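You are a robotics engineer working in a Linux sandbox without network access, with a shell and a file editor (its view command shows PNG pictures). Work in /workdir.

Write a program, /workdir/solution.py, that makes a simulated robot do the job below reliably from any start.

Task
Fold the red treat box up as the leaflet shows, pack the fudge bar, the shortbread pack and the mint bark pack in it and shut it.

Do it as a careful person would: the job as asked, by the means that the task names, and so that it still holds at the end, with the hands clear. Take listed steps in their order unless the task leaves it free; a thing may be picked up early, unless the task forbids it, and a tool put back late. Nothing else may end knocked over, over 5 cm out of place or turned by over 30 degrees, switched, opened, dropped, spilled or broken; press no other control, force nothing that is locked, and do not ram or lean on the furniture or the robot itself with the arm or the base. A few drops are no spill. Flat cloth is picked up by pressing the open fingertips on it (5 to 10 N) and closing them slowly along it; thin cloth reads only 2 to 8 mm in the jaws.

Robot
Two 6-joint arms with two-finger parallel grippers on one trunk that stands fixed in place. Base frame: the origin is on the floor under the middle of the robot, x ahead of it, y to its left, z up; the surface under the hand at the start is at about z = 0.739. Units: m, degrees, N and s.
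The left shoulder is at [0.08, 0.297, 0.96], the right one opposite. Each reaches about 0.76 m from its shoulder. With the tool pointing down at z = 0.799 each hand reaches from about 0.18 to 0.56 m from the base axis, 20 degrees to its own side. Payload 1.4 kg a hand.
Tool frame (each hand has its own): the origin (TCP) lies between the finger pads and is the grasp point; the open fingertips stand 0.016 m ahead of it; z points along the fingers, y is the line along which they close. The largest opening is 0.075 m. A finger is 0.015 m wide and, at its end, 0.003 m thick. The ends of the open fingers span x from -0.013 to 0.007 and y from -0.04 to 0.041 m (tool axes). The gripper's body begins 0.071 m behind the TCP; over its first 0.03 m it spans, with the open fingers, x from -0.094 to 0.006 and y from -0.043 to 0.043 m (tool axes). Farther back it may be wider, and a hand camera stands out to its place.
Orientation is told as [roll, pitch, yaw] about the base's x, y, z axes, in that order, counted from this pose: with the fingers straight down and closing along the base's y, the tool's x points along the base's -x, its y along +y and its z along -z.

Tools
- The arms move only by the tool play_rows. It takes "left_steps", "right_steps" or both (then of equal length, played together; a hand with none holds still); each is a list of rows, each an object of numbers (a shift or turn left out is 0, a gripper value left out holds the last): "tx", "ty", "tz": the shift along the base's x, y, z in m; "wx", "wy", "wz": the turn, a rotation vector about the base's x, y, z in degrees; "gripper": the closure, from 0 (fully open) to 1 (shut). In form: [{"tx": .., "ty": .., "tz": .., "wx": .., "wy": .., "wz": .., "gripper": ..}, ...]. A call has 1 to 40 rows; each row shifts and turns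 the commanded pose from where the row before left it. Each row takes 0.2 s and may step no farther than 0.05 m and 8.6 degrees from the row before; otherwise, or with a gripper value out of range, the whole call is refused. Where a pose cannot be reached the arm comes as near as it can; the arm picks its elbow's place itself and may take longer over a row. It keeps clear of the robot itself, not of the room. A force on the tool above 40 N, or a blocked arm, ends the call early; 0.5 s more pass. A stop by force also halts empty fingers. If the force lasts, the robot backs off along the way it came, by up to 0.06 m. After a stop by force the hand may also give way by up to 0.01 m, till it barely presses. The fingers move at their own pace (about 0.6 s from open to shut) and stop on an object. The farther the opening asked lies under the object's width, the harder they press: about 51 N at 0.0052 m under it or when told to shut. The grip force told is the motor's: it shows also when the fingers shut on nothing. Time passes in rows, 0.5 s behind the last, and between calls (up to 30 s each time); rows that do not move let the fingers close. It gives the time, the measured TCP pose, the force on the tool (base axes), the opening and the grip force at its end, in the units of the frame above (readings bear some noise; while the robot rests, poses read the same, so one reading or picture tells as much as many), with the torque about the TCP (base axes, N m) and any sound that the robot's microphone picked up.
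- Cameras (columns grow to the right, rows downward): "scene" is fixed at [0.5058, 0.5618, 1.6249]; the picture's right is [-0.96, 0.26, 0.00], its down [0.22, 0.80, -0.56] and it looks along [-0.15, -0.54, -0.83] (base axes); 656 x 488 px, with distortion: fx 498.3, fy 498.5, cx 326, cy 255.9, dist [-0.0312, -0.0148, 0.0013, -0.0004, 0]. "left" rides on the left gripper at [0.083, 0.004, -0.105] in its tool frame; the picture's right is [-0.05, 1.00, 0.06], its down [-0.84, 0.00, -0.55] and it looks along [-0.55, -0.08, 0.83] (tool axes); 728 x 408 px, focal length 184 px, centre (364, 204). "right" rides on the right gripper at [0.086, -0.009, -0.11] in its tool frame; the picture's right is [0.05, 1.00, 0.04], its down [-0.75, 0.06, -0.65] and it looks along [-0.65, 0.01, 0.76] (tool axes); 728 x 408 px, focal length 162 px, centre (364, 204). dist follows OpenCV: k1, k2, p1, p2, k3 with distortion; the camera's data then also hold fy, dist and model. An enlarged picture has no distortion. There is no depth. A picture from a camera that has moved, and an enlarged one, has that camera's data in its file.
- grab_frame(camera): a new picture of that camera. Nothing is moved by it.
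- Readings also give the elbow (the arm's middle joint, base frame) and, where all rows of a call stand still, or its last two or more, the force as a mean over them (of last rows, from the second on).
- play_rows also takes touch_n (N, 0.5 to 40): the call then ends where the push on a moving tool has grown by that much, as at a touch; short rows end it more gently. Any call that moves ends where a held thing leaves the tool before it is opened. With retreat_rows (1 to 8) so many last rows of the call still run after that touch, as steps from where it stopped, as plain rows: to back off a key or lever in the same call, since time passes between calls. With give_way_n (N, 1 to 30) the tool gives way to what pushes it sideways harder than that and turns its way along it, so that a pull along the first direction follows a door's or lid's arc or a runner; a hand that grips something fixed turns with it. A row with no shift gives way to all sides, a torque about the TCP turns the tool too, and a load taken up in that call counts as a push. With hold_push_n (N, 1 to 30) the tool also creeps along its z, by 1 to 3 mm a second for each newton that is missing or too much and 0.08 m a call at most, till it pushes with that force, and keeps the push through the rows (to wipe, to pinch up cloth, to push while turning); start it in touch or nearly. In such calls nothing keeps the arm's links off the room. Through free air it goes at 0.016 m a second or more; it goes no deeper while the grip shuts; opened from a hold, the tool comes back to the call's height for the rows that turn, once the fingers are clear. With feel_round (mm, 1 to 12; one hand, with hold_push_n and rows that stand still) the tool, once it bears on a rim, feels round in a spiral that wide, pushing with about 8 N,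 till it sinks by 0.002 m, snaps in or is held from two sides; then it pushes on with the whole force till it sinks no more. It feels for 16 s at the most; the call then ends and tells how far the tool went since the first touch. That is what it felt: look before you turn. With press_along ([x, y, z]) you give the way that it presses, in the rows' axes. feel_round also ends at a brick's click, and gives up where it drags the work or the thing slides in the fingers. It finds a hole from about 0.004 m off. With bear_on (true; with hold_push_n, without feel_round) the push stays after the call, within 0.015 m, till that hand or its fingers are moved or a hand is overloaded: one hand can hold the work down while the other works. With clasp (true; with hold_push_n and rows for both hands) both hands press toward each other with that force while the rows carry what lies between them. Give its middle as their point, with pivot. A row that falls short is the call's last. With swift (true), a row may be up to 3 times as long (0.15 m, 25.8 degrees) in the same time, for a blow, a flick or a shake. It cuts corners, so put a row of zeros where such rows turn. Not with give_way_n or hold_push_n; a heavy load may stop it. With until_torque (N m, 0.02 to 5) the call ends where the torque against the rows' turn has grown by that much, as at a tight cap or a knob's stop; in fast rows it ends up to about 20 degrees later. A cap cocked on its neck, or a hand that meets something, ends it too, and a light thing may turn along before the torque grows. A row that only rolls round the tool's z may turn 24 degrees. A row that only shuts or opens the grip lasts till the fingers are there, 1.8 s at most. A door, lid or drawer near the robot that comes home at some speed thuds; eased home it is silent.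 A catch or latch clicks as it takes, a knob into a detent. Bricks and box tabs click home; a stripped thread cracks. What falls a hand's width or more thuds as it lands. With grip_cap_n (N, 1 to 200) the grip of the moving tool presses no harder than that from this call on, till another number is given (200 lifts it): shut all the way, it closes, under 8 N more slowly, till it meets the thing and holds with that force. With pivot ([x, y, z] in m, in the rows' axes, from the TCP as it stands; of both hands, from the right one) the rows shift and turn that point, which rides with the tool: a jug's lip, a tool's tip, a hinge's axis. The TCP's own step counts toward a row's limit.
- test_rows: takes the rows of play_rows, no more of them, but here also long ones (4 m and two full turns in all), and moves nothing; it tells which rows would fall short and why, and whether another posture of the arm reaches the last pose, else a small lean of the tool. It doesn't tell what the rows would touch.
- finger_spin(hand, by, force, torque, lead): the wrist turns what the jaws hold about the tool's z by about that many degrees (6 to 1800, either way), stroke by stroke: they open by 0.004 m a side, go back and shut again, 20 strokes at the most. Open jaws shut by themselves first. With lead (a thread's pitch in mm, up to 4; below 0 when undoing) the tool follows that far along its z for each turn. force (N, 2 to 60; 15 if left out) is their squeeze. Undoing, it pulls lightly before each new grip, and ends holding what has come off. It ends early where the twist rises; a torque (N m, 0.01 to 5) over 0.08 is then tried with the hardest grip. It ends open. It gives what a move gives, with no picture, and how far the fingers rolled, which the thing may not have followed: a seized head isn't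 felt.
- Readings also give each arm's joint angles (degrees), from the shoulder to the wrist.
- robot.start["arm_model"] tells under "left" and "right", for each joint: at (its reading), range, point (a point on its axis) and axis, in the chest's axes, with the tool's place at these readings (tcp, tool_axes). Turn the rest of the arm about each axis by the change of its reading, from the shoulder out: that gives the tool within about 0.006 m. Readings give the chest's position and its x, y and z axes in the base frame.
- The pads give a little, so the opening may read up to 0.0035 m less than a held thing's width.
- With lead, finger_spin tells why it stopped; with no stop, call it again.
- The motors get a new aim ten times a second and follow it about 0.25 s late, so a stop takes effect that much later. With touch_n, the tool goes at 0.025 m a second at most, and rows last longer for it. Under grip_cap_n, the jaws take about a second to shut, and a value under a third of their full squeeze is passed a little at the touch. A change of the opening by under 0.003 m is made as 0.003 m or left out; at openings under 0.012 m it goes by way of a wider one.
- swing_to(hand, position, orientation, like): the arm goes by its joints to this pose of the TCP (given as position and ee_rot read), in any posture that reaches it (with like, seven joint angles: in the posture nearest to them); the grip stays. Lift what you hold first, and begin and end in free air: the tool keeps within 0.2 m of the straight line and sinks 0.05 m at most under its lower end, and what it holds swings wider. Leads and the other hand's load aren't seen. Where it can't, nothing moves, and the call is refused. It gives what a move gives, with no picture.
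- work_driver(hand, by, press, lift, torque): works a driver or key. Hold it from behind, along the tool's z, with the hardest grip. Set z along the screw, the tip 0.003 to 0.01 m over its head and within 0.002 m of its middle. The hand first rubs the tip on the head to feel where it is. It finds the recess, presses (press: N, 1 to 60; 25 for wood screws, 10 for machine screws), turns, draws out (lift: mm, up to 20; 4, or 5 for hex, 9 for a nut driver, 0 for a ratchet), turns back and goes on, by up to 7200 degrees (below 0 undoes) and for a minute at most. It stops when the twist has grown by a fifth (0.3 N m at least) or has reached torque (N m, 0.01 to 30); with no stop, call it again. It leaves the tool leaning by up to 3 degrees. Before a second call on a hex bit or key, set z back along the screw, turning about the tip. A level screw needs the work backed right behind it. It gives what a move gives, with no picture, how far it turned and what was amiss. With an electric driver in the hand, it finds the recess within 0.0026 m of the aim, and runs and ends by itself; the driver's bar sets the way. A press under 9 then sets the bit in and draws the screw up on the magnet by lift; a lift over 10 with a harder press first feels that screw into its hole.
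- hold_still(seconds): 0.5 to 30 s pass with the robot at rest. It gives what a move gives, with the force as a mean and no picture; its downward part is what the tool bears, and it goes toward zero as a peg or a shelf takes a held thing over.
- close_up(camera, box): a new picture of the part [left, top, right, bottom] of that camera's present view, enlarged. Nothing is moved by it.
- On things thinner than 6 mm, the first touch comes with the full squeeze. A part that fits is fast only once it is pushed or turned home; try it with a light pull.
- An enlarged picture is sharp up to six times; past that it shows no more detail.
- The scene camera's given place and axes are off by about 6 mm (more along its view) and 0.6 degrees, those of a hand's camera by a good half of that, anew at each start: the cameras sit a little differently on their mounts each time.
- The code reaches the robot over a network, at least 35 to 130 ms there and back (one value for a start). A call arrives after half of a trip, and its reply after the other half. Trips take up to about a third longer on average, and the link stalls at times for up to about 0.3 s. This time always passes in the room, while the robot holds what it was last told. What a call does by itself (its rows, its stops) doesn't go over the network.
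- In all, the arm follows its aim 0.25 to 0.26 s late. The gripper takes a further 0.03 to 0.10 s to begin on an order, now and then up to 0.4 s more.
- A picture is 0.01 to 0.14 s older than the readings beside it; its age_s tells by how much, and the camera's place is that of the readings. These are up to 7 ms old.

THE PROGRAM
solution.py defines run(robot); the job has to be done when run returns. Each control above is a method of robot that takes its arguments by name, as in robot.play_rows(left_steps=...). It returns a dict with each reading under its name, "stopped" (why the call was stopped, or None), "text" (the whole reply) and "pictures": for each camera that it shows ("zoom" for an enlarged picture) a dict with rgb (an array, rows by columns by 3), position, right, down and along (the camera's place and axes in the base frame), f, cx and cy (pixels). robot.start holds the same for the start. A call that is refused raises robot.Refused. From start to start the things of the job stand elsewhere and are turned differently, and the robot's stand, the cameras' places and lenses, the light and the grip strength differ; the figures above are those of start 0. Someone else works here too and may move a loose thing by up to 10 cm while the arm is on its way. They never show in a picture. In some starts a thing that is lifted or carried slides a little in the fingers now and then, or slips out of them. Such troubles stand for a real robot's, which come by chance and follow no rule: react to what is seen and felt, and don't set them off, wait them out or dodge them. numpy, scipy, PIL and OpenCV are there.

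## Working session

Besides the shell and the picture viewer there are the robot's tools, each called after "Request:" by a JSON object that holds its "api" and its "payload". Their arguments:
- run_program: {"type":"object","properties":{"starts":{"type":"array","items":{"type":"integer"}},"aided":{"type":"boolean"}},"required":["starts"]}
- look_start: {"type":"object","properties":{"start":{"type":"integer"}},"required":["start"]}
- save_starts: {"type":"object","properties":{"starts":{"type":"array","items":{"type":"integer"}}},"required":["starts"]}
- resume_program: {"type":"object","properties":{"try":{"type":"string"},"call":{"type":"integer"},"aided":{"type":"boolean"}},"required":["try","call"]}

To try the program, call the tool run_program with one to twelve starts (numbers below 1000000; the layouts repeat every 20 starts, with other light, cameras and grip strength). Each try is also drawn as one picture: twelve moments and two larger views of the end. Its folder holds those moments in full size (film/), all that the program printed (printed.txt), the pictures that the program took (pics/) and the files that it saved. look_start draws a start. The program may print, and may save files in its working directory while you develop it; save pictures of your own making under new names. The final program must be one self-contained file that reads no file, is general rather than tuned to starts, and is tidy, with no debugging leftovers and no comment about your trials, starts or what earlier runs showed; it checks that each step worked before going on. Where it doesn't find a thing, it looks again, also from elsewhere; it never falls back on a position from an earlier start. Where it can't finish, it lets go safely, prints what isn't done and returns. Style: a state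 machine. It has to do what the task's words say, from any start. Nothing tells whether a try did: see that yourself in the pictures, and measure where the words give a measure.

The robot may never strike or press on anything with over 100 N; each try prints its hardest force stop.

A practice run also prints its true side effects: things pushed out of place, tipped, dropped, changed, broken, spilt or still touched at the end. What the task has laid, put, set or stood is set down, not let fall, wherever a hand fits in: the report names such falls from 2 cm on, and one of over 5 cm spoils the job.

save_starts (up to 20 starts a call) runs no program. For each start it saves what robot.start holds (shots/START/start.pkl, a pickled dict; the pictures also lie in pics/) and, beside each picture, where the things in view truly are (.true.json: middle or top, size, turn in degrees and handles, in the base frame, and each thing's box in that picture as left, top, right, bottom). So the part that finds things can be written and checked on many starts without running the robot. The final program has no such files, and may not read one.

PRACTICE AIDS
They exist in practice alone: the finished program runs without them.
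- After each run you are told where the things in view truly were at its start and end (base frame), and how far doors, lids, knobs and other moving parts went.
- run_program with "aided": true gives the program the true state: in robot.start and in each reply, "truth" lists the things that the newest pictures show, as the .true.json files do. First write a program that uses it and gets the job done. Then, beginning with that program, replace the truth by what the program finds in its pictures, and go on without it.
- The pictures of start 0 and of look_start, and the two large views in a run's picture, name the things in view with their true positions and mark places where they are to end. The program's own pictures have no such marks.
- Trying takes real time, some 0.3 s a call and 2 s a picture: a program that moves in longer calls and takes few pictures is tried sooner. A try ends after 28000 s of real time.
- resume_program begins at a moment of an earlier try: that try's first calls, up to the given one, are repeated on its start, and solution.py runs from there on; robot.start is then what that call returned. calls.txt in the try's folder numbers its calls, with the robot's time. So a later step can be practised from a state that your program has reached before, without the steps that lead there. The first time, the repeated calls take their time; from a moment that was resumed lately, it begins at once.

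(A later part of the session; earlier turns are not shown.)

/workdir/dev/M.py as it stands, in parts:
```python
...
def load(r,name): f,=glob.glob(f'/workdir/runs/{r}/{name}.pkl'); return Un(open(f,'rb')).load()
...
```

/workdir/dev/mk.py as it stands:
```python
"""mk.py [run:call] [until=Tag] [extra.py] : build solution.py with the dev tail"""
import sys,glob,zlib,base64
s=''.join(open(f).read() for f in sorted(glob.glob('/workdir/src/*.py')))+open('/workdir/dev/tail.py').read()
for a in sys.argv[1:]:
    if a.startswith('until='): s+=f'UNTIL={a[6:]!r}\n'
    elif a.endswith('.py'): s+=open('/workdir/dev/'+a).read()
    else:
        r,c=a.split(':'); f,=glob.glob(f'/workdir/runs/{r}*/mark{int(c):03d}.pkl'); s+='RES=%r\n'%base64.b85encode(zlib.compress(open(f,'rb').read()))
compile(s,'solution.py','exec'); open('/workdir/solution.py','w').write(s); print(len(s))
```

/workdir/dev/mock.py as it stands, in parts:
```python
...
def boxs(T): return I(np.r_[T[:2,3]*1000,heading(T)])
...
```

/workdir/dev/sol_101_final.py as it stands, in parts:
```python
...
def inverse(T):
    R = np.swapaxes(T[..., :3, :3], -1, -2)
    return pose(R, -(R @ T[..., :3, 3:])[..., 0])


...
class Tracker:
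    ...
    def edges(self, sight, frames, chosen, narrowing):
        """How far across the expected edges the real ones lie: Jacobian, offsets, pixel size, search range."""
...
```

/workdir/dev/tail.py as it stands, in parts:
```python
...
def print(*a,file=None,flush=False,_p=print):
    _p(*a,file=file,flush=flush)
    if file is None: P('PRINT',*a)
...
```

View /workdir/dev/check88.png

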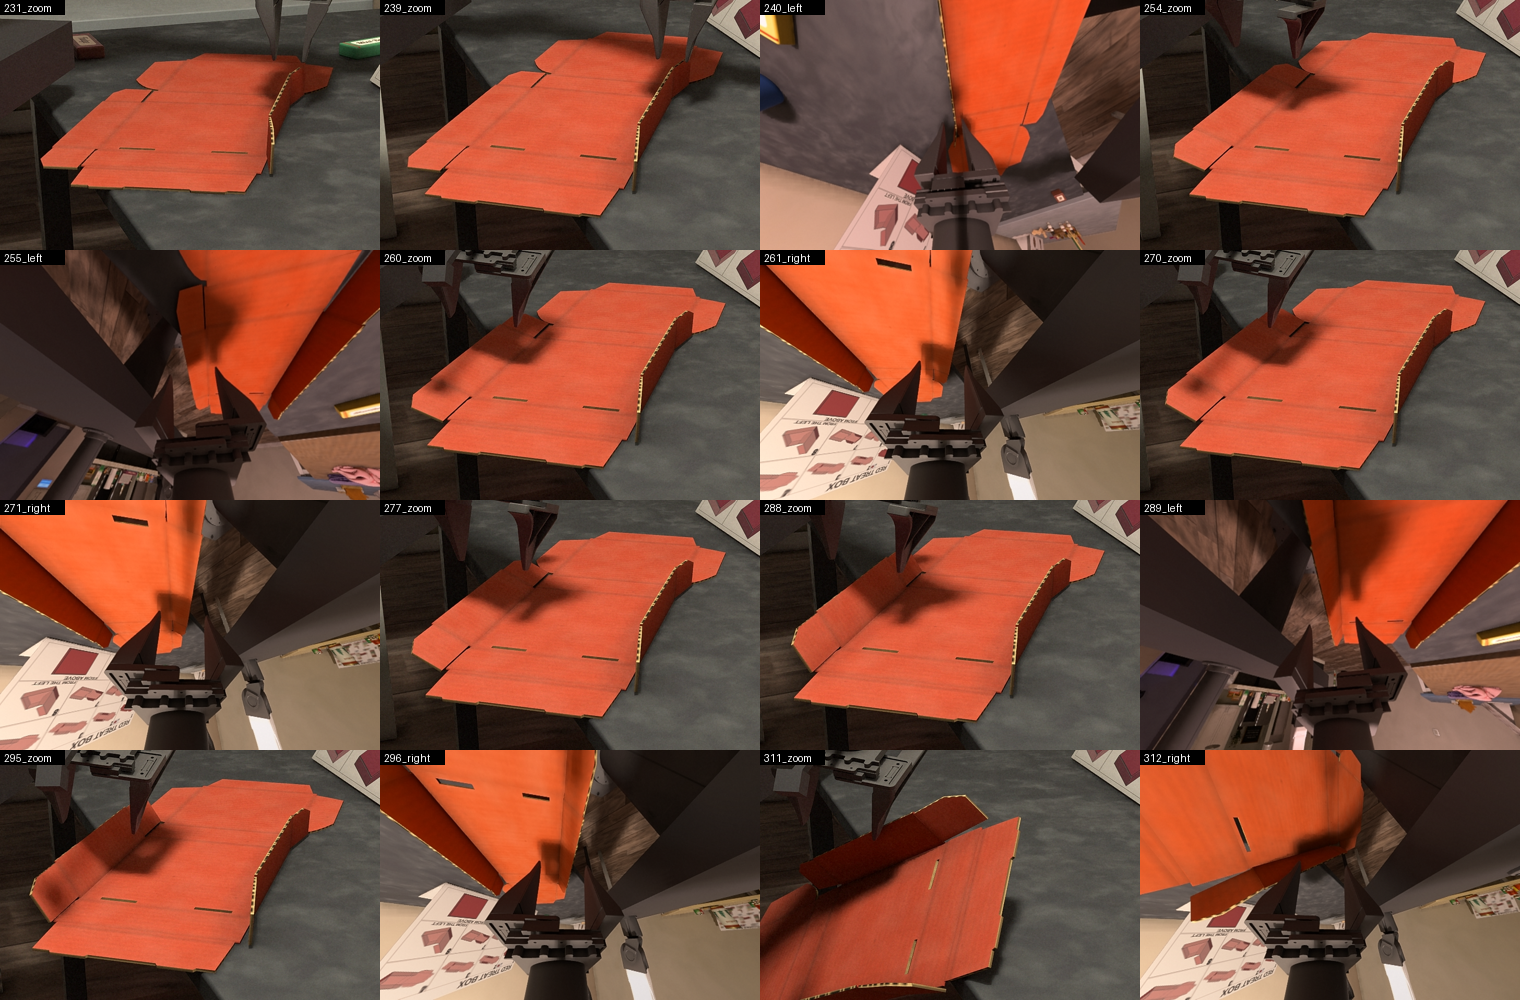

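```bash
cd /workdir && cat dev/tail.py | head -120; cat dev/M.py; ls dev | tr '\n' ' '; python3 dev/mk.py until=fe+
```

```text
import pickle, io, time, base64, zlib, traceback
OUT=open('out.txt','w')
def P(*a): print(' '.join(' '.join(str(x).split()) for x in a),file=OUT,flush=True)
def I(v): return '('+' '.join('%d'%round(k) for k in v)+')'
TN={'front wall':'front','wall top':'top','inner wall':'inner','back wall':'back','lid':'lid','lid flap':'flap'}
for a_,s_ in (('right','+'),('left','-')):
    TN.update({a_+' side':'side'+s_,a_+' front ear':'front ear'+s_,a_+' back ear':'back ear'+s_,a_+' lid wing':'wing'+s_})
def short(n): return ''.join(w[0] for w in n.split())+n[-1]*(n[-1] in '+-') if ' ' in n else n
def boxs(T): return I(np.r_[T[:2,3]*1000,heading(T)])
def tag(s): return type(s).__name__+':'+short(getattr(s,'name','_'))
class Spy:
    def __init__(s,robot): s.r=robot; s.start=robot.start; s.Refused=robot.Refused; s.n=0; s.angles={}; s.seen=[]; s.box=None; s.packs={}; s.tilt=0; s.time=0; s.shown={}; s.take(robot.start)
    def __getattr__(s,name):
        def call(**k):
            s.n+=1; r=getattr(s.r,name)(**k); s.take(r); return r
        return call
    def take(s,r):
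        T={t['name']:t for t in r.get('truth') or []}; s.seen=[]; s.time=r.get('time',s.time)
        for n,t in T.items():
            if n[14:] in TN: s.angles[TN[n[14:]]]=t['now']; s.seen.append(TN[n[14:]])
            if n in PACK_HUES: s.packs[n]=pose(turn(UP,t['yaw']),t['centre'])
        if 'red treat box' in T: t=T['red treat box']; s.box=pose(turn(UP,t['yaw']),t['centre']); s.tilt=t['tilt']
    def news(s):
        o=[]
        if s.box is not None and (s.shown.get('box') is None or np.abs(gap(s.box,s.shown['box'])*[1,1,1,.1,.1,.1]).max()>0.0019): s.shown['box']=s.box; o.append('B'+boxs(s.box))
        if s.tilt: o.append(f'tilt{s.tilt}')
        for k,v in s.angles.items():
            if abs(v-s.shown.get(k,0))>2.4: o.append(f"{short(k)}={v:.0f}"); s.shown[k]=v
        return o
class Pk(pickle.Pickler):
    def persistent_id(s,o):
        if isinstance(o,Spy): return 'SPY'
        if isinstance(o,type) and globals().get(o.__name__) is o and o.__module__==Rig.__module__: return o.__name__
class Un(pickle.Unpickler):
    def persistent_load(s,n): return globals()[n]
Room.__getstate__=lambda s:(s.level,np.float16(s.heights),s.edges,s.bare)
Room.__setstate__=lambda s,v:s.__init__(v[0],np.float64(v[1]),*v[2:])
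def dump(o,name):
    with open(name,'wb') as f: Pk(f).dump(o)
def slim(S):
    out=[]
    for s in S:
        c=Sight.__new__(Sight); c.__dict__={k:v for k,v in s.__dict__.items() if k!='cover'}; c.rgb=cv2.imencode('.jpg',s.rgb,[1,97,cv2.IMWRITE_JPEG_SAMPLING_FACTOR,cv2.IMWRITE_JPEG_SAMPLING_FACTOR_444])[1]; c.free=s.free.astype(bool); out.append(c)
    return out
def wrap(cls,name):
    def deco(f):
        old=getattr(cls,name); setattr(cls,name,lambda *a,**k:f(old,*a,**k))
    return deco
@wrap(Tracker,'observe')
def _(old,T,sights,doubts=(),**k):
    dump((T,slim(sights),doubts,k,SPY.box,SPY.angles),'look%03d.pkl'%SPY.n); t=time.process_time()
    fit=old(T,sights,doubts,**k); A=T.angles; D=[n for d in doubts for n in d]
    off=[f"{short(n)}~{A[n]:.0f}/{SPY.angles.get(n,0):.0f}"+'?'*(n not in SPY.seen)+'*'*bool(fit and not fit.shows(n)) for n in A if n in D or n in SPY.seen and abs(A[n]-SPY.angles[n])>4]
    P('  look',SPY.n,''.join(s.camera[0] for s in sights),*['%.2f'%f.share for f in T.fits],boxs(T.box),*off,'%.0fs'%(time.process_time()-t)); del T.fits; return fit
@wrap(Bench,'note_pack')
def _(old,b,name,sights,*a):
    if len(sights)<4: dump((name,slim(sights),a,b.level,b.tracker.box,SPY.box,SPY.packs),'pack%03d.pkl'%SPY.n)
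    r=old(b,name,sights,*a); o=[]
    if r and name in SPY.packs: E=inverse(b.tracker.box@inverse(SPY.box)@SPY.packs[name])@b.packs[name]; o=['err',boxs(E),'true',boxs(SPY.packs[name])]
    P('  pack',SPY.n,short(name),'%.2f'%b.match,boxs(b.packs[name]) if r else '-',*o); return r
def say(b,hands):
    B=b.tracker.box; o=[]
    for h in hands:
        a=b.arms[h]; o+=[h[0].upper()+I(apply(inverse(B),a.tip_pose()[:3,3])*1000),'e'+I(B[:3,:3].T@gap(a.tip_pose(a.aim),a.tip_pose())[:3]*1000),'F'+I(B[:3,:3].T@a.force)]+['o%.0f/%.0f'%(a.opening*1000,b.rig.reply[h+'_gripper_force'])]*int(0.001<a.opening<0.073)
    P('do',SPY.n,*o,*SPY.news())
@wrap(Bench,'do')
def _(old,b,part,*a,**k):
    try: old(b,part,*a,**k)
    finally: say(b,[part.hand])
@wrap(Bench,'do_together')
def _(old,b,*a,**k):
    try: old(b,*a,**k)
    finally: say(b,[p.hand for p,_ in a])
def print(*a,file=None,flush=False,_p=print):
    _p(*a,file=file,flush=flush)
    if file is None: P('PRINT',*a)
def run(robot):
    global SPY
    SPY=Spy(robot)
    if 'RES' in globals():
        job=Job.__new__(Job); job.__dict__,left,SPY.n=Un(io.BytesIO(zlib.decompress(base64.b85decode(RES)))).load()
        job.bench.planner.shunned=[]; old_mark(job.bench); job.__dict__.setdefault('weighed',{None,Drag} if job.__dict__.get('placed') else {None}); job.agenda=leaflet(job.bench)[-left:]; state=job.choose
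    else: job=Job(SPY); state=job.survey
    b=job.bench; b.overview.rgb=None; last=None
    if 'main' in globals(): state=main(job) or state
    while state:
        n=state.__name__; b.planner.why=[]; t=time.process_time()
        if n=='act':
            P('ACT',SPY.n,'t%d'%SPY.time,tag(job.agenda[0]),*[f'{p.hand[0].upper()}{I(p.role.keys[-1].at)}z{I(p.attitude[:,2]*100)}x{I(p.attitude[:,0]*100)}{p.merit:.0f}' for p in job.parts])
        if n=='plan' and job.agenda[0] is not last:
            last=job.agenda[0]; b.rig.reply={}; left=sum(not s.optional for s in job.agenda)
            dump(({**job.__dict__,'agenda':None,'parts':[]},left,SPY.n),'mark%03d.pkl'%SPY.n); P('MARK',SPY.n,tag(last))
            if globals().get('UNTIL','@') in tag(last): return
        try:
            state=state()
            if n=='survey': dump((slim(b.__dict__.pop('kept')),b.scene,SPY.box,SPY.packs),'survey.pkl')
            if n=='plan' and state!=job.act: P('  why',b.planner.why[-4:])
            if n=='rearrange': P('RE',*[tag(s)+(boxs(s.goal) if isinstance(s,Drag) else '') for s in job.agenda if s.optional],'%ds'%(time.process_time()-t))
        except (Trouble, robot.Refused) as trouble:
            print(f'Setback in {n}: {trouble}.'); state=None if n=='leave' else job.recover
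        except Exception:
            P('CRASH',traceback.format_exc()[-900:]); return
    job.report(); P('END',SPY.n,'t%d'%SPY.time,*[f'{short(k)}={v:.0f}' for k,v in SPY.angles.items()])
def old_mark(b):
    if 'stowed' not in b.__dict__:
        b.stowed=[]
        for n,T in list(b.packs.items()):
            p=(inverse(b.tracker.box)@T)[:2,3]/MM
            if abs(p).max()<75: b.stowed.append(p); del b.packs[n]
"""offline: load marks of real runs"""
import sys,io,glob
sys.path.insert(0,'/workdir/dev')
src=''.join(open(f).read() for f in sorted(glob.glob('/workdir/src/*.py')))+open('/workdir/dev/tail.py').read().replace("open('out.txt','w')","sys.stdout").replace("if file is None: P('PRINT',*a)","pass").replace("with open(name,'wb') as f: Pk(f).dump(o)","pass")
exec(src); SPY=None
np.set_printoptions(precision=2, suppress=True, linewidth=200)
def load(r,name): f,=glob.glob(f'/workdir/runs/{r}/{name}.pkl'); return Un(open(f,'rb')).load()
def mark(r,n):
    job=Job.__new__(Job); job.__dict__,left,_=load(r,'mark%03d'%n); job.bench.planner.shunned=[]; old_mark(job.bench); job.__dict__.setdefault('weighed',{None,Drag} if job.__dict__.get('placed') else {None}); job.agenda=leaflet(job.bench)[-left:]; return job
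def fat(S):
    for s in S: s.rgb=cv2.imdecode(s.rgb,1); s.free=s.free.astype(np.float32); s.learn_colours(s.card,s.table)
    return S
L.py M.py a.png all.sh all.txt b.png body.pkl brief.py cal1.pkl cal1.py cal11.pkl cal12.pkl cal18.pkl cal2.py cal3.py cal4.py calvals.py check100.png check67.png check88.png colfit.py dry.py e1.py e10.py e11.py e12.py e13.py e14.py e15.py e16.py e17.py e18.py e19.py e2.py e20.py e3.py e4.py e5.py e6.py e7.py e8.py e9.py ears.py ed.py edges.pkl final.py folds.py fr.py fr2.py fronts.py geo.py go.sh lifts.py m0.png m1.png mk.py mock.py mont.py old_arm.py old_kin.py outline.py p1.py p2.py p3.py plot.py poses.pkl probe.py py rect.py scan.py seg.sh show.sh sol_072.py sol_089.py sol_091.py sol_095_final.py sol_100_final.py sol_101_final.py src_076 src_083 src_088 src_094 src_v1 sum.sh t.py t2.py t3.py t4.py t5.py tail.py tail0.py touch.py v1.py v2.py v3.py v4.py v5.py v6.py v7.py why.py wrap.py x0.py x1.py x2.py x3.py 136223
```

Request:
{"api": "run_program", "payload": {"starts": [88,108,79], "aided": true}}

```text
start 88: the program ran to its end; ended at 500 s after 275 calls; force stops 0; side effects: treat box hangs over the edge; picture: runs/102_start88/film.png
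truly, at the start (base frame, m): red treat box middle [0.336, 0.338, 0.749], turned 1.0 degrees; fudge bar middle [0.088, 0.683, 0.758], turned -60.0 degrees; red treat box inside top [0.336, 0.34, 0.751], turned 1.0 degrees; shortbread pack middle [0.704, -0.086, 0.758], turned 37.0 degrees; mint bark pack middle [0.372, 0.757, 0.758], turned 93.0 degrees; red treat box left lid wing middle [0.233, 0.568, 0.749], turned to 0.0 degrees (shut 90.0, open 0.0); red treat box inner wall middle [0.338, 0.167, 0.749], turned to 0.0 degrees (shut 90.0, open 0.0); red treat box lid flap middle [0.333, 0.672, 0.749], turned to 0.0 degrees (shut 90.0, open 0.0); red treat box lid middle [0.334, 0.566, 0.749], turned to 0.0 degrees (shut 90.0, open 0.0); red treat box wall top middle [0.337, 0.194, 0.749], turned to -0.0 degrees (shut 90.0, open 0.0); red treat box left back ear middle [0.224, 0.453, 0.749], turned to 0.0 degrees (shut 90.0, open 0.0); red treat box left front ear middle [0.226, 0.22, 0.749], turned to -0.0 degrees (shut 90.0, open 0.0); red treat box front wall middle [0.337, 0.222, 0.749], turned to -0.0 degrees (shut 90.0, open 0.0); red treat box back wall middle [0.335, 0.455, 0.749], turned to -0.0 degrees (shut 90.0, open 0.0); red treat box right lid wing middle [0.435, 0.57, 0.749], turned to 0.0 degrees (shut 90.0, open 0.0); red treat box right front ear middle [0.448, 0.222, 0.749], turned to -0.0 degrees (shut 90.0, open 0.0)
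truly, at the end (base frame, m): red treat box middle [0.411, 0.068, 0.749], turned -6.0 degrees; red treat box inside top [0.412, 0.069, 0.751], turned -6.0 degrees; shortbread pack middle [0.704, -0.086, 0.758], turned 37.0 degrees; mint bark pack middle [0.5, 0.741, 0.758], turned 45.0 degrees; red treat box left side middle [0.324, 0.077, 0.774], turned to 86.5 degrees (shut 90.0, open 0.0); red treat box left front ear middle [0.303, -0.038, 0.773], turned to -17.4 degrees (shut 90.0, open 0.0); red treat box front wall middle [0.399, -0.048, 0.749], turned to 0.0 degrees (shut 90.0, open 0.0); red treat box wall top middle [0.397, -0.076, 0.749], turned to -0.0 degrees (shut 90.0, open 0.0); red treat box left back ear middle [0.328, 0.191, 0.773], turned to -17.4 degrees (shut 90.0, open 0.0); red treat box inner wall middle [0.394, -0.103, 0.749], turned to -0.0 degrees (shut 90.0, open 0.0); red treat box right side middle [0.499, 0.059, 0.774], turned to 86.9 degrees (shut 90.0, open 0.0); red treat box back wall middle [0.423, 0.183, 0.749], turned to -0.0 degrees (shut 90.0, open 0.0); red treat box right front ear middle [0.492, -0.058, 0.773], turned to -10.7 degrees (shut 90.0, open 0.0); red treat box right back ear middle [0.516, 0.173, 0.773], turned to -10.9 degrees (shut 90.0, open 0.0); red treat box left lid wing middle [0.335, 0.307, 0.749], turned to 0.5 degrees (shut 90.0, open 0.0); red treat box lid middle [0.435, 0.294, 0.749], turned to 0.0 degrees (shut 90.0, open 0.0)
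truly, parts that move: red treat box left lid wing turns from 90 (shut) to 0 (open) degrees: 0 at the start, 0 to 0.5 on the way, 0.5 at the end; red treat box inner wall turns from 90 (shut) to 0 (open) degrees: 0 at the start, 0 to 0 on the way, -0 at the end; red treat box lid flap turns from 90 (shut) to 0 (open) degrees: 0 at the start, 0 to 0 on the way, 0 at the end; red treat box lid turns from 90 (shut) to 0 (open) degrees: 0 at the start, -1.4 to 0 on the way, 0 at the end; red treat box wall top turns from 90 (shut) to 0 (open) degrees: -0 at the start, -0 to -0 on the way, -0 at the end; red treat box left back ear turns from 90 (shut) to 0 (open) degrees: 0 at the start, -38.2 to 0.2 on the way, -17.4 at the end; red treat box left front ear turns from 90 (shut) to 0 (open) degrees: -0 at the start, -38.2 to -0 on the way, -17.4 at the end; red treat box front wall turns from 90 (shut) to 0 (open) degrees: -0 at the start, -0 to 0.2 on the way, 0 at the end

start 108: the program ran to its end; ended at 521 s after 290 calls; force stops 0; side effects: treat box hangs over the edge; picture: runs/102_start108/film.png
truly, at the start (base frame, m): red treat box middle [0.336, 0.338, 0.749], turned 1.0 degrees; fudge bar middle [0.088, 0.683, 0.758], turned -60.0 degrees; red treat box inside top [0.336, 0.34, 0.751], turned 1.0 degrees; shortbread pack middle [0.704, -0.086, 0.758], turned 37.0 degrees; mint bark pack middle [0.372, 0.757, 0.758], turned 93.0 degrees; red treat box back wall middle [0.335, 0.455, 0.749], turned to -0.0 degrees (shut 90.0, open 0.0); red treat box left back ear middle [0.224, 0.453, 0.749], turned to 0.0 degrees (shut 90.0, open 0.0); red treat box right back ear middle [0.446, 0.455, 0.749], turned to 0.0 degrees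 (shut 90.0, open 0.0); red treat box left side middle [0.225, 0.337, 0.749], turned to 0.0 degrees (shut 90.0, open 0.0); red treat box lid middle [0.334, 0.566, 0.749], turned to 0.0 degrees (shut 90.0, open 0.0); red treat box right side middle [0.447, 0.34, 0.749], turned to 0.0 degrees (shut 90.0, open 0.0); red treat box inner wall middle [0.338, 0.167, 0.749], turned to 0.0 degrees (shut 90.0, open 0.0); red treat box left lid wing middle [0.233, 0.568, 0.749], turned to 0.0 degrees (shut 90.0, open 0.0); red treat box right lid wing middle [0.435, 0.57, 0.749], turned to 0.0 degrees (shut 90.0, open 0.0); red treat box wall top middle [0.337, 0.194, 0.749], turned to -0.0 degrees (shut 90.0, open 0.0); red treat box front wall middle [0.337, 0.222, 0.749], turned to -0.0 degrees (shut 90.0, open 0.0)
truly, at the end (base frame, m): red treat box middle [0.413, 0.067, 0.749], turned -7.0 degrees; fudge bar middle [0.088, 0.683, 0.758], turned -60.0 degrees; red treat box inside top [0.413, 0.068, 0.751], turned -7.0 degrees; shortbread pack middle [0.704, -0.086, 0.758], turned 37.0 degrees; mint bark pack middle [0.496, 0.732, 0.758], turned 45.0 degrees; red treat box left side middle [0.326, 0.077, 0.774], turned to 88.9 degrees (shut 90.0, open 0.0); red treat box left front ear middle [0.297, -0.033, 0.773], turned to -34.2 degrees (shut 90.0, open 0.0); red treat box front wall middle [0.399, -0.049, 0.749], turned to 0.1 degrees (shut 90.0, open 0.0); red treat box wall top middle [0.396, -0.077, 0.749], turned to -0.0 degrees (shut 90.0, open 0.0); red treat box left back ear middle [0.324, 0.189, 0.773], turned to -34.2 degrees (shut 90.0, open 0.0); red treat box inner wall middle [0.393, -0.104, 0.749], turned to -0.0 degrees (shut 90.0, open 0.0); red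 treat box right side middle [0.5, 0.056, 0.774], turned to 86.1 degrees (shut 90.0, open 0.0); red treat box back wall middle [0.426, 0.182, 0.749], turned to -0.0 degrees (shut 90.0, open 0.0); red treat box right front ear middle [0.492, -0.06, 0.773], turned to -11.3 degrees (shut 90.0, open 0.0); red treat box right back ear middle [0.519, 0.17, 0.773], turned to -11.5 degrees (shut 90.0, open 0.0); red treat box left lid wing middle [0.339, 0.307, 0.749], turned to 0.2 degrees (shut 90.0, open 0.0)
truly, parts that move: red treat box back wall turns from 90 (shut) to 0 (open) degrees: -0 at the start, -3.1 to 0.1 on the way, -0 at the end; red treat box left back ear turns from 90 (shut) to 0 (open) degrees: 0 at the start, -70 to 0.1 on the way, -34.2 at the end; red treat box right back ear turns from 90 (shut) to 0 (open) degrees: 0 at the start, -29.9 to 0 on the way, -11.5 at the end; red treat box left side turns from 90 (shut) to 0 (open) degrees: 0 at the start, 0 to 157.5 on the way, 88.9 at the end; red treat box lid turns from 90 (shut) to 0 (open) degrees: 0 at the start, -1.8 to 0.1 on the way, -1.8 at the end; red treat box right side turns from 90 (shut) to 0 (open) degrees: 0 at the start, 0 to 149.1 on the way, 86.1 at the end; red treat box inner wall turns from 90 (shut) to 0 (open) degrees: 0 at the start, 0 to 0 on the way, -0 at the end; red treat box left lid wing turns from 90 (shut) to 0 (open) degrees: 0 at the start, 0 to 0.2 on the way, 0.2 at the end

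start 79: the program ran to its end; ended at 605 s after 330 calls; force stops 0; side effects: treat fudge broken; picture: runs/102_start79/film.png
truly, at the start (base frame, m): red treat box middle [0.467, -0.215, 0.736], turned -15.0 degrees; fudge bar middle [0.341, 0.299, 0.745], turned -21.0 degrees; red treat box inside top [0.467, -0.213, 0.738], turned -15.0 degrees; shortbread pack middle [0.548, 0.251, 0.745], turned -60.0 degrees; mint bark pack middle [0.514, -0.472, 0.745], turned 100.0 degrees; red treat box left front ear middle [0.33, -0.301, 0.736], turned to -0.0 degrees (shut 90.0, open 0.0); red treat box front wall middle [0.437, -0.327, 0.736], turned to -0.0 degrees (shut 90.0, open 0.0); red treat box wall top middle [0.43, -0.354, 0.736], turned to -0.0 degrees (shut 90.0, open 0.0); red treat box left side middle [0.359, -0.187, 0.736], turned to 0.0 degrees (shut 90.0, open 0.0); red treat box inner wall middle [0.423, -0.381, 0.736], turned to 0.0 degrees (shut 90.0, open 0.0); red treat box left lid wing middle [0.427, 0.034, 0.736], turned to 0.0 degrees (shut 90.0, open 0.0); red treat box left back ear middle [0.388, -0.075, 0.736], turned to 0.0 degrees (shut 90.0, open 0.0); red treat box right front ear middle [0.544, -0.357, 0.736], turned to -0.0 degrees (shut 90.0, open 0.0); red treat box right side middle [0.574, -0.243, 0.736], turned to 0.0 degrees (shut 90.0, open 0.0); red treat box lid middle [0.524, 0.005, 0.736], turned to 0.0 degrees (shut 90.0, open 0.0); red treat box back wall middle [0.496, -0.102, 0.736], turned to -0.0 degrees (shut 90.0, open 0.0)
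truly, at the end (base frame, m): red treat box middle [0.387, -0.039, 0.736], turned -1.0 degrees; fudge bar middle [0.452, 0.412, 0.745], turned 15.0 degrees; red treat box inside top [0.387, -0.038, 0.738], turned -1.0 degrees; shortbread pack middle [0.64, 0.254, 0.745], turned -5.0 degrees; mint bark pack middle [0.486, -0.493, 0.745], turned 156.0 degrees; red treat box left side middle [0.301, -0.037, 0.761], turned to 89.9 degrees (shut 90.0, open 0.0); red treat box left back ear middle [0.288, 0.074, 0.761], turned to -33.8 degrees (shut 90.0, open 0.0); red treat box left front ear middle [0.282, -0.149, 0.761], turned to -33.8 degrees (shut 90.0, open 0.0); red treat box back wall middle [0.39, 0.077, 0.736], turned to 0.0 degrees (shut 90.0, open 0.0); red treat box front wall middle [0.384, -0.156, 0.736], turned to 0.1 degrees (shut 90.0, open 0.0); red treat box right side middle [0.476, -0.041, 0.761], turned to 84.9 degrees (shut 90.0, open 0.0); red treat box wall top middle [0.384, -0.183, 0.736], turned to -0.0 degrees (shut 90.0, open 0.0); red treat box right back ear middle [0.483, 0.074, 0.76], turned to -9.9 degrees (shut 90.0, open 0.0); red treat box inner wall middle [0.383, -0.211, 0.736], turned to -0.0 degrees (shut 90.0, open 0.0); red treat box right front ear middle [0.478, -0.158, 0.76], turned to -9.7 degrees (shut 90.0, open 0.0); red treat box left lid wing middle [0.291, 0.194, 0.736], turned to 0.1 degrees (shut 90.0, open 0.0)
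truly, parts that move: red treat box left front ear turns from 90 (shut) to 0 (open) degrees: -0 at the start, -69.6 to 0.1 on the way, -33.8 at the end; red treat box front wall turns from 90 (shut) to 0 (open) degrees: -0 at the start, -0.1 to 0.2 on the way, 0.1 at the end; red treat box wall top turns from 90 (shut) to 0 (open) degrees: -0 at the start, -0 to -0 on the way, -0 at the end; red treat box left side turns from 90 (shut) to 0 (open) degrees: 0 at the start, 0 to 158.3 on the way, 89.9 at the end; red treat box inner wall turns from 90 (shut) to 0 (open) degrees: 0 at the start, 0 to 0 on the way, -0 at the end; red treat box left lid wing turns from 90 (shut) to 0 (open) degrees: 0 at the start, 0 to 0.1 on the way, 0.1 at the end; red treat box left back ear turns from 90 (shut) to 0 (open) degrees: 0 at the start, -69.5 to 0.3 on the way, -33.8 at the end; red treat box right front ear turns from 90 (shut) to 0 (open) degrees: -0 at the start, -28.3 to -0 on the way, -9.7 at the end
Setback in act: the fudge bar is not in the jaws.
```

```bash
cd /workdir
grep -n -E "pack|RE |MARK|PRINT|NOTE|why" runs/102_start79/out.txt | cut -c1-170 | head -60; echo; awk '/MARK.*SetAside:fb/{f=1} f{print} /MARK.*Drag/{if(f)exit}' runs/102_start79/out.txt | cut -c1-170 | head -50
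```

```text
6:pack 28 fb 1.13 (331 293 159) err (7 -1 179) true (341 299 -21)
7:pack 28 sp 1.08 (535 245 121) err (7 -1 180) true (548 251 -60)
8:pack 28 mbp 0.77 (503 -471 100) err (2 3 0) true (514 -472 100)
21:MARK 80 Fold:side+
75:RE SetAside:fb SetAside:sp SetAside:mbp Drag:_(382 -35 0) 15s
76:MARK 158 SetAside:fb
78:pack 164 fb 1.13 (335 293 158) err (1 -7 179) true (341 299 -21)
81:PRINT Setback in act: the fudge bar is not in the jaws.
83:pack 177 fb 0.87 (331 296 159) err (0 -2 -179) true (340 296 -22)
85:pack 183 fb 0.89 (335 292 155) err (5 -5 177) true (340 296 -22)
93:pack 198 fb 0.86 (445 408 14) err (0 -7 -1) true (452 412 15)
94:MARK 198 SetAside:sp
96:pack 202 sp 0.96 (541 243 119) err (10 -4 178) true (548 251 -60)
104:pack 215 sp 1.02 (630 249 175) err (-1 -7 180) true (640 254 -5)
105:MARK 215 SetAside:mbp
107:pack 221 mbp 0.72 (507 -471 100) err (-1 0 -1) true (514 -472 100)
115:pack 234 mbp 0.80 (480 -489 156) err (-1 -2 0) true (486 -493 156)
116:MARK 234 Drag:_
124:MARK 245 Fold:side-
181:MARK 330 Ear:fe+

MARK 158 SetAside:fb
ACT 158 t259 SetAside:fb L(-169 601 92)z(34 -3 -94)x(-93 10 -34)-4
pack 164 fb 1.13 (335 293 158) err (1 -7 179) true (341 299 -21)
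do 167 L(-255 456 3) e(-7 -2 0) F(-10 -4 17) o64/0
do 168 L(-255 457 4) e(-7 -1 0) F(-5 -1 11) o62/4
PRINT Setback in act: the fudge bar is not in the jaws.
look 177 slr 0.89 (455 -213 -15) 0s
pack 177 fb 0.87 (331 296 159) err (0 -2 -179) true (340 296 -22)
ACT 177 t336 SetAside:fb L(-165 601 92)z(34 2 -94)x(-94 -6 -34)-5
pack 183 fb 0.89 (335 292 155) err (5 -5 177) true (340 296 -22)
do 186 L(-249 456 3) e(-5 -1 0) F(-6 1 11) o69/0
do 187 L(-242 457 4) e(2 0 1) F(-1 1 4) o31/7
do 188 L(-248 456 76) e(-4 0 -2) F(0 1 -5) o31/6
do 193 L(-165 601 16) e(-2 0 -1) F(-3 -2 -2) o31/7
do 194 L(-167 601 8) e(-4 -1 -1) F(0 1 2) o31/6
do 195 L(-166 602 9) e(-3 0 -1) F(0 -1 3) o38/0
do 196 L(-162 603 83) e(1 1 -2) F(0 -1 -3) o38/0
pack 198 fb 0.86 (445 408 14) err (0 -7 -1) true (452 412 15)
MARK 198 SetAside:sp
ACT 198 t372 SetAside:sp L(60 495 92)z(36 -35 -87)x(-62 61 -50)-6
pack 202 sp 0.96 (541 243 119) err (10 -4 178) true (548 251 -60)
do 203 L(-32 461 4) e(0 1 0) F(-7 -1 3) o63/0
do 204 L(-30 459 5) e(2 0 1) F(-6 -2 2) o37/8
do 205 L(-35 458 73) e(-3 -1 -5) F(-1 0 -4) o37/9
do 210 L(60 494 14) e(-3 -1 -3) F(-1 0 -3) o37/8
do 211 L(61 494 10) e(-2 -1 -1) F(2 0 2) o37/8
do 212 L(60 494 8) e(-3 -1 -2) F(-6 -1 3) o44/0
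do 213 L(63 495 81) e(0 0 -5) F(-3 -1 -4) o44/0
pack 215 sp 1.02 (630 249 175) err (-1 -7 180) true (640 254 -5)
MARK 215 SetAside:mbp
ACT 215 t399 SetAside:mbp R(95 -262 92)z(7 -16 -98)x(-42 89 -17)-1
pack 221 mbp 0.72 (507 -471 100) err (-1 0 -1) true (514 -472 100)
do 223 R(117 -238 3) e(0 0 0) F(6 0 -1) o65/0
do 224 R(115 -237 1) e(-1 0 -2) F(5 0 0) o36/8
do 225 R(114 -236 71) e(-3 2 -7) F(-3 0 -5) o36/8
do 229 R(95 -261 15) e(-1 1 -1) F(-7 1 0) o36/8
do 230 R(95 -262 10) e(-1 0 0) F(1 0 2) o36/8
do 231 R(96 -262 10) e(0 0 0) F(2 0 3) o43/0
do 232 R(97 -260 80) e(1 2 -5) F(-1 0 -4) o43/0
pack 234 mbp 0.80 (480 -489 156) err (-1 -2 0) true (486 -493 156)
MARK 234 Drag:_
```

```bash
cd /workdir && awk '/MARK.*Drag/{f=1} f{print}' runs/102_start88/out.txt | cut -c1-150 | head -70; cat > dev/t.py <<'EOF'
from M import *
for r in ('102_start88','102_start108','093_start48','093_start68'):
    S,scene,box,packs=load(r,'survey')
    E=scene.room.edges[0]; T=box@inverse(scene.box)
    n=T[:2,:2]@E[:2]; d=E[2]+n@T[:2,3]
    print(r,E,np.degrees(np.arctan2(-n[1],-n[0])).round(1),'inset of true (350,120):',round(1000*(d-n@[.35,.12])), boxs(scene.box), boxs(box))
EOF
dev/py dev/t.py
```

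```text
MARK 192 Drag:_
ACT 192 t349 Drag:_ L(175 -224 75)z(-4 0 -100)x(0 -100 0)-0
look 196 sl 0.94 (325 337 1) 0s
do 198 L(92 60 28) e(4 0 0) F(-4 -1 2) o30/0
do 199 L(90 60 28) e(2 0 0) F(-6 -3 1) o2/55 B(332 341 1)
do 200 L(171 -223 28) e(-2 1 0) F(-7 3 4) o2/57 B(410 68 -6)
do 201 L(173 -223 69) e(-2 2 -6) F(-1 0 -3) o30/0
look 203 sl 0.93 (406 68 -6) 0s
MARK 203 Fold:side-
ACT 203 t367 Fold:side- L(-67 55 2)z(0 -17 -98)x(0 98 -17)-2
look 207 sl 0.86 (406 68 -6) 0s
do 210 L(-104 57 5) e(0 2 -1) F(-4 1 -2)
do 211 L(-108 59 -3) e(-4 4 -2) F(-1 -1 24)
do 212 L(-103 58 -1) e(-2 3 -1) F(-3 0 23) o67/15
do 213 L(-102 57 1) e(-1 2 1) F(-5 -1 20) o67/15
do 214 L(-100 58 22) e(-7 3 2) F(-11 0 25) o54/8 B(412 68 -6) side-=48
do 215 L(-109 55 65) e(2 1 -3) F(-1 0 -3) side-=22
look 217 sl 0.84 (407 68 -6) side-~21/22 0s
ACT 217 t396 Fold:side- L(-64 0 2)z(0 -34 -94)x(0 94 -34)-2
look 221 sl 0.88 (407 69 -6) 0s
do 224 L(-100 0 7) e(1 0 -1) F(-1 2 -3)
do 225 L(-106 3 -1) e(-4 3 -2) F(1 0 25)
do 226 L(-103 4 0) e(-5 4 -1) F(-1 -1 24) o61/11
do 227 L(-93 2 21) e(-7 2 4) F(-10 0 25) o52/0 side-=69
do 228 L(-102 -1 64) e(3 -1 -3) F(0 -1 -4) side-=32
look 230 sl 0.90 (407 69 -6) side-~31/32 0s
ACT 230 t416 Fold:side- L(-60 0 2)z(0 -34 -94)x(0 94 -34)-2
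do 235 L(-97 -1 7) e(1 -1 0) F(0 1 -1)
do 236 L(-100 2 -2) e(-3 2 -2) F(-1 -1 24)
do 237 L(-96 3 -1) e(-1 3 -2) F(-3 -1 24) o67/5
do 238 L(-80 1 18) e(0 1 3) F(-9 0 25) o45/0 side-=95
do 239 L(-74 1 14) e(0 1 3) F(-9 0 24) o30/0 side-=113
do 240 L(-72 1 13) e(-1 1 4) F(-12 0 24) o25/0 side-=119
do 241 L(-94 0 64) e(2 0 -3) F(-1 0 -4) side-=63
look 243 sl 0.89 (408 69 -6) side-~64/63 fe-~2/0 be-~3/0* 0s
ACT 243 t439 Fold:side- R(-40 -28 2)z(0 34 -94)x(0 -94 -34)-3
look 249 sr 0.86 (408 68 -6) 0s
do 252 R(-77 -29 7) e(1 -1 0) F(-4 -7 0)
do 253 R(-80 -28 0) e(-3 0 -1) F(2 2 23)
do 254 R(-70 -29 0) e(4 -1 -1) F(-1 0 23) o57/2 side-=75
do 255 R(-61 -30 16) e(2 -2 -1) F(-7 -2 25) o52/0 side-=108
do 256 R(-55 -31 13) e(1 -3 0) F(-8 -3 24) o39/0 side-=124
do 257 R(-54 -31 10) e(-2 -3 1) F(-4 3 24) o27/5 be-=-14 fe-=-14 side-=142
do 258 R(-58 -33 9) e(-7 -5 2) F(-7 0 23) o18/8 B(411 67 -6) tilt9 be-=-25 fe-=-25 back=-3 side-=147
do 259 R(-85 -30 64) e(0 4 -3) F(0 -1 -3) B(412 68 -6) be-=-8 fe-=-8 back=-0 side-=80
look 261 sr 0.87 (408 69 -6) side-~81/80 fe-~-5/-8 be-~-5/-8* 0s
ACT 261 t474 Fold:side- R(-36 -28 2)z(0 34 -94)x(0 -94 -34)-3
do 266 R(-74 -30 5) e(0 -2 -2) F(-3 -4 -1)
do 267 R(-77 -30 -3) e(-3 -2 -3) F(1 -1 25)
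do 268 R(-65 -29 0) e(1 -1 -1) F(0 2 24) o50/17 side-=91
do 269 R(-56 -30 14) e(0 -2 -1) F(-8 -2 24) o43/0 side-=120
do 270 R(-51 -31 11) e(-2 -3 0) F(0 5 24) o30/2 be-=-18 fe-=-18 side-=142
do 271 R(-56 -33 9) e(-11 -4 3) F(-6 0 23) o18/9 B(411 67 -6) tilt8 be-=-34 fe-=-34 back=-2 side-=149
do 272 R(-60 -33 9) e(-5 -2 2) F(-4 -1 20) o17/5 tilt7 be-=-38 fe-=-38
do 273 R(-86 -29 65) e(1 2 -2) F(0 0 -3) B(411 68 -6) be-=-17 fe-=-17 back=-0 side-=86
look 275 sr 0.87 (408 69 -6) side-~88/86 fe-~-15/-17 be-~-13/-17 0s
MARK 275 Ear:fe+
102_start88 [-0.86 -0.51 -0.31] 31.1 inset of true (350,120): 43 (334 333 0) (336 338 1)
102_start108 [-0.86 -0.51 -0.31] 30.9 inset of true (350,120): 44 (332 337 1) (336 338 1)
093_start48 [-0.86 -0.51 -0.32] 31.1 inset of true (350,120): 37 (333 333 0) (336 338 1)
093_start68 [-0.86 -0.52 -0.31] 31.3 inset of true (350,120): 42 (330 338 1) (336 338 1)
```

```bash
cd /workdir && sed -n 63,288p src/e_plan.py; printf 'def run(robot):\n    print(robot.start["left_opening"], robot.start["left_gripper_force"])\n' > solution.py; sed -n 163,173p runs/102_start79/calls.txt
```

```text
def hand_spheres(opening, bare=0.0):
    hand = HAND_SPHERES[-HAND_SPHERES[:, 2] >= bare]
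    return hand[:, :3] * MM + np.outer(hand[:, 4], [0, opening / 2, 0]), hand[:, 3] * MM


def arm_spheres(arm, q, opening, bare=0.0, tip=None):
    """Centres and radii of spheres that cover hand, wrist and forearm, but for `bare` mm of the fingers."""
    local, radii = hand_spheres(opening, bare)
    tip = arm.tip_pose(q) if tip is None else tip
    ends = limb_ends(arm.chain, q)
    limbs = np.concatenate([ends[..., 5:7, 0, :], ends[..., 3:9, 1, :][..., [0, 2, 4], :],
                            np.linspace(ends[..., 8, 0, :], ends[..., 8, 1, :], 5, axis=-2)], axis=-2)
    true_from_read = tip @ pose(None, [0, 0, -TIP]) @ inverse(arm.chain.forward(q))
    return (np.concatenate([apply(tip, local), apply(true_from_read, limbs)], axis=-2),
            np.r_[radii, np.full(limbs.shape[-2], 0.038)])


def block_clearance(centres, radii, blocks):
    least = np.full(centres.shape[:-2], 1.0)
    for block in blocks:
        beyond = np.abs((centres - block.pose[:3, 3]) @ block.pose[:3, :3]) - block.half
        distance = np.sqrt((np.maximum(beyond, 0) ** 2).sum(axis=-1))
        least = np.minimum(least, (distance - radii).min(axis=-1))
    return least


def attitudes(tilts, yaw_step=15):
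    """Attitudes of the hand: leaning by the given angles to all sides, and turned about its own axis."""
    result = []
    for tilt in tilts:
        for way in range(0, 360 if tilt else 1, 30):
            lean = turn([cos(way), sin(way), 0], tilt)
            result += list(lean @ spin(2, np.radians(np.arange(0, 360, yaw_step))) @ TOOL_DOWN)
    return np.array(result)


ANY_WAY = attitudes((0, 12, 24, 36, 44))


def across(closing, leans, pointing=-UP):
    """Attitudes whose jaws close along a line, either way round, leaning about that line by the given angles."""
    return np.array([np.c_[np.cross(y, pointing), y, pointing] @ turn([0, 1, 0], lean)
                     for y in (unit(closing), -unit(closing)) for lean in leans])


def overhang(R, direction):
    """By how many degrees the leading edge of the shut fingers leans toward a level direction."""
    edges = R @ np.array([(x, y, -27) for x in (-24, 0) for y in (-3.7, 3.7)]).T
    return np.degrees(np.arctan2(np.asarray(direction) @ edges, UP @ edges)).max(axis=-1)


class Key(NamedTuple):
    """A moment of a stroke, in the box frame and in mm.

    at: where the fingertip is; that is the middle between the two, unless `other` gives the direction
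    from the working finger to the other one. turned: the hand's turn from its chosen attitude.
    angles: the creases that differ at this moment from what they are before the stroke."""
    at: tuple
    opening: float = 0.0
    force: tuple = (0, 0, 0)
    turned: np.ndarray = np.eye(3)
    other: tuple = (0, 0, 0)
    angles: dict = {}
    speed: float = 0.06
    squeeze: float = 0.0
    contact: tuple = (0, 0, 0)

    def stop(self, box, attitude):
        R = self.turned @ attitude
        contact = (self.contact - np.sign(R[..., 1] @ self.other)[..., None] * [0, self.opening / 2, 0]) * MM
        place = np.asarray(self.at) * MM - (R @ contact[..., None])[..., 0]
        force = np.broadcast_to(box[:3, :3] @ self.force, contact.shape)
        return Stop(box @ pose(R, place), max(self.opening - self.squeeze, 0) * MM,
                    np.concatenate([force, contact], -1), self.speed)


class Role(NamedTuple):
    """One way for a hand to do its part: its keys, the attitudes to choose from and what each costs.

    touches: the panels that the last `depth` mm of the fingers may meet. stroke: what the keys stem from."""
    keys: list
    attitudes: np.ndarray
    cost: np.ndarray = 0.0
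    touches: tuple = ()
    depth: float = 50.0
    stroke: object = None


class Part(NamedTuple):
    """A role as given to a hand."""
    hand: str
    attitude: np.ndarray
    role: Role
    merit: float
    limbs: np.ndarray


def shortfall(margin, enough):
    """Cost of a margin: none where it is enough, and growing steeply as it goes to zero."""
    return np.where(margin > 0, 10 * np.maximum(1 - margin / enough, 0) ** 2, np.inf)


class Planner:
    """Chooses hands and attitudes for strokes, shunning those that have just failed, and finds free ways."""

    def __init__(self, arms):
        self.arms = arms
        self.random = np.random.default_rng(0)
        self.shunned = []
        self.why = []  # DEV

    def parts(self, scene, hand, role, states=({},), keep=40):
        """The best attitudes for a role; states are further crease angles to keep clear of at its last key."""
        arm = self.arms[hand]
        R, cost = role.attitudes, np.broadcast_to(role.cost, len(role.attitudes))
        cost = cost + sum(0.5 + 2 * np.isclose(R, part.attitude, atol=0.07).all(axis=(1, 2))
                          for part in self.shunned if part.hand == hand)
        margins, limbs = np.ones((len(R), 5)), np.zeros((len(R), 0, 2, len(LIMBS), 2, 3))
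        for key in role.keys:
            stop = key.stop(scene.box, R)
            q, room = arm.joints_for(stop.pose)
            both = np.stack([q, q + arm.strain(q, stop.push)], axis=1)
            room = np.minimum(room, np.minimum(both - arm.chain.low, arm.chain.high - both).min(axis=(1, 2)))
            ends = limb_ends(arm.chain, both)
            limbs = np.concatenate([limbs, ends[:, None]], axis=1)
            whole, lower, upper = (arm_spheres(arm, q, key.opening * MM, bare, stop.pose)
                                   for bare in (0, 15, role.depth))
            card = np.ones(len(R))
            for angles in states if key is role.keys[-1] else [{}]:
                then = scene.after({**key.angles, **angles})
                card = np.min([card, then.card_clearance(lower, role.touches),
                               then.card_clearance(upper, set(PANELS) - set(role.touches))], axis=0)
            margins = np.minimum(margins, np.c_[room - 0.035, trunk_clearance(ends).min(axis=1) - 0.004, card - 0.002,
                                                scene.pack_clearance(whole) - 0.002,
                                                scene.room.clearance(whole) - 0.003])
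            fit = (margins > 0).all(axis=1)
            if not fit.any():
                self.why.append((hand, I(key.at), I((margins > 0).sum(0)), I(margins[np.argmax((margins * [0.15, 1, 1, 1, 1]).min(1))] * [57, 1e3, 1e3, 1e3, 1e3])))  # DEV
                return []
            R, cost, margins, limbs = R[fit], cost[fit], margins[fit], limbs[fit]
        cost = cost + shortfall(margins, np.array([0.15, 0.02, 0.01, 0.01, 0.025])).sum(axis=1)
        order = list(np.argsort(cost))
        return [Part(hand, R[i], role, -cost[i], limbs[i]) for i in order[:keep // 2] + order[keep // 2:4 * keep:7]]

    def solo(self, scene, roles):
        """The best hand and attitude for one of the roles, which come in the order of preference."""
        best = None
        for role in roles:
            if best and best.merit > -np.min(role.cost) - 0.3:
                break
            for part in self.parts(scene, 'left', role, keep=2) + self.parts(scene, 'right', role, keep=2):
                if best is None or part.merit > best.merit:
                    best = part
        if best is None:
            raise Trouble('no hand can reach it')
        return [best]

    def duet(self, scene, works, helps, together=False):
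        """A part for each hand. The helper waits at its last key, unless both pass their keys together."""
        best, pair = -np.inf, None
        states = [{} if together else key.angles for role in works[:1] for key in role.keys]
        states = [s for i, s in enumerate(states) if s not in states[:i]]
        for worker, helper in (HANDS, HANDS[::-1]):
            working = [part for role in works for part in self.parts(scene, worker, role)]
            helping = [part for role in helps if working for part in self.parts(scene, helper, role, states)]
            self.why.append((worker, len(working), len(helping)))  # DEV
            if not helping:
                continue
            merits = np.array([part.merit for part in helping])
            others = np.array([part.limbs if together else part.limbs[-1:] for part in helping])
            for work in sorted(working, key=lambda part: -part.merit):
                hopeful = np.flatnonzero(work.merit + merits > best)
                if not len(hopeful):
                    break
                apart = np.ones(len(hopeful))
                for n in reversed(range(len(work.limbs))):
                    apart = np.minimum(apart, arms_clearance(others[hopeful, n * together], work.limbs[n]).min(axis=1))
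                    hopeful, apart = hopeful[apart > 0.012], apart[apart > 0.012]
                merit = work.merit + merits[hopeful] - shortfall(apart - 0.012, 0.03)
                if len(merit) and merit.max() > best:
                    best, other = merit.max(), helping[hopeful[merit.argmax()]]
                    pair = [work._replace(merit=best - other.merit), other]
        if pair is None:
            raise Trouble('the hands cannot both reach their places')
        return pair

    def clearances(self, scene, hand, q, opening, load=None):
        """How far joint angles keep an arm, and a load (points in its fingertip frame), from each kind of thing."""
        arm, other = self.arms[hand], self.arms[OTHER[hand]]
        ends = limb_ends(arm.chain, q)
        centres, radii = spheres = arm_spheres(arm, q, opening)
        if load is not None:
            spheres = (np.concatenate([centres, apply(arm.tip_pose(q), load)], axis=-2),
                       np.r_[radii, [0.012] * len(load)])
        margins = [scene.card_clearance(spheres), scene.pack_clearance(spheres), scene.room.clearance(spheres) - 0.01,
                   trunk_clearance(ends) - 0.002]
        for held in (other.aim, other.chain.solve(other.commanded)[0]):
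            margins.append(arms_clearance(ends, limb_ends(other.chain, held)) - 0.012)
        return np.stack(margins, axis=-1)

    def route(self, scene, hand, goal, opening, load=None):
        """Joint angles to pass on a free way to the goal."""
        arm = self.arms[hand]
        ends = np.array([arm.aim, goal])
        at_ends = self.clearances(scene, hand, ends, opening, load) - 0.004
        if at_ends[1].min() < -0.014:
            raise Trouble(f'there is no room for the {hand} hand')
        routes = ends[None]
        for spread in (0.15, 0.3, 0.5, 0.7, 0.7, 0.7, 0.7):
            routes = routes[np.argsort(np.abs(np.diff(routes, axis=1)).sum(axis=(1, 2)))]
            for samples, kept in ((3, 40), (8, 8), (32, 1)):
                ways = np.linspace(routes[:, :-1], routes[:, 1:], samples, axis=2)
                from_ends = np.linalg.norm(ways[..., None, :] - ends, axis=-1)
                wanted = np.minimum((at_ends + 0.03 * from_ends[..., None]).min(axis=-2), 0.02)
                free = (self.clearances(scene, hand, ways, opening, load) >= wanted).all(axis=(1, 2, 3))
                routes = routes[free][:kept]
            if len(routes):
                return routes[0, 1:]
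            shares = np.sort(self.random.uniform(-0.2, 1.2, (150, 2, 1)).clip(0, 1), axis=1)
            noise = self.random.normal(0, spread, (150, 1, 6)) + self.random.normal(0, spread / 2, (150, 2, 6))
            raised = self.random.uniform(0, 2 * spread, (150, 1, 1)) * np.array([0, -0.6, -0.4, 0.6, 0, 0])
            vias = ends[0] + shares * (goal - ends[0]) + noise * self.random.uniform(0, 1, (150, 1, 1)) + raised
            inset = np.array([0.1, 0.1, 0.1, 0.1, 0.35, 0.1])
            vias = np.clip(vias, arm.chain.low + inset + [0, 0, 0.5, 0, 0, 0], arm.chain.high - inset)
            routes = np.concatenate([np.tile(ends[:1], (150, 1, 1)), vias, np.tile(ends[1:], (150, 1, 1))], axis=1)
        raise Trouble(f'the {hand} hand has no free way')
163 290.8 s close_up
164 290.9 s grab_frame
165 292.7 s play_rows
166 293.7 s play_rows
167 294.8 s play_rows
168 322.2 s play_rows
169 324.2 s play_rows
170 325.6 s play_rows
171 330.6 s play_rows
172 331.4 s swing_to
173 335.3 s play_rows
```

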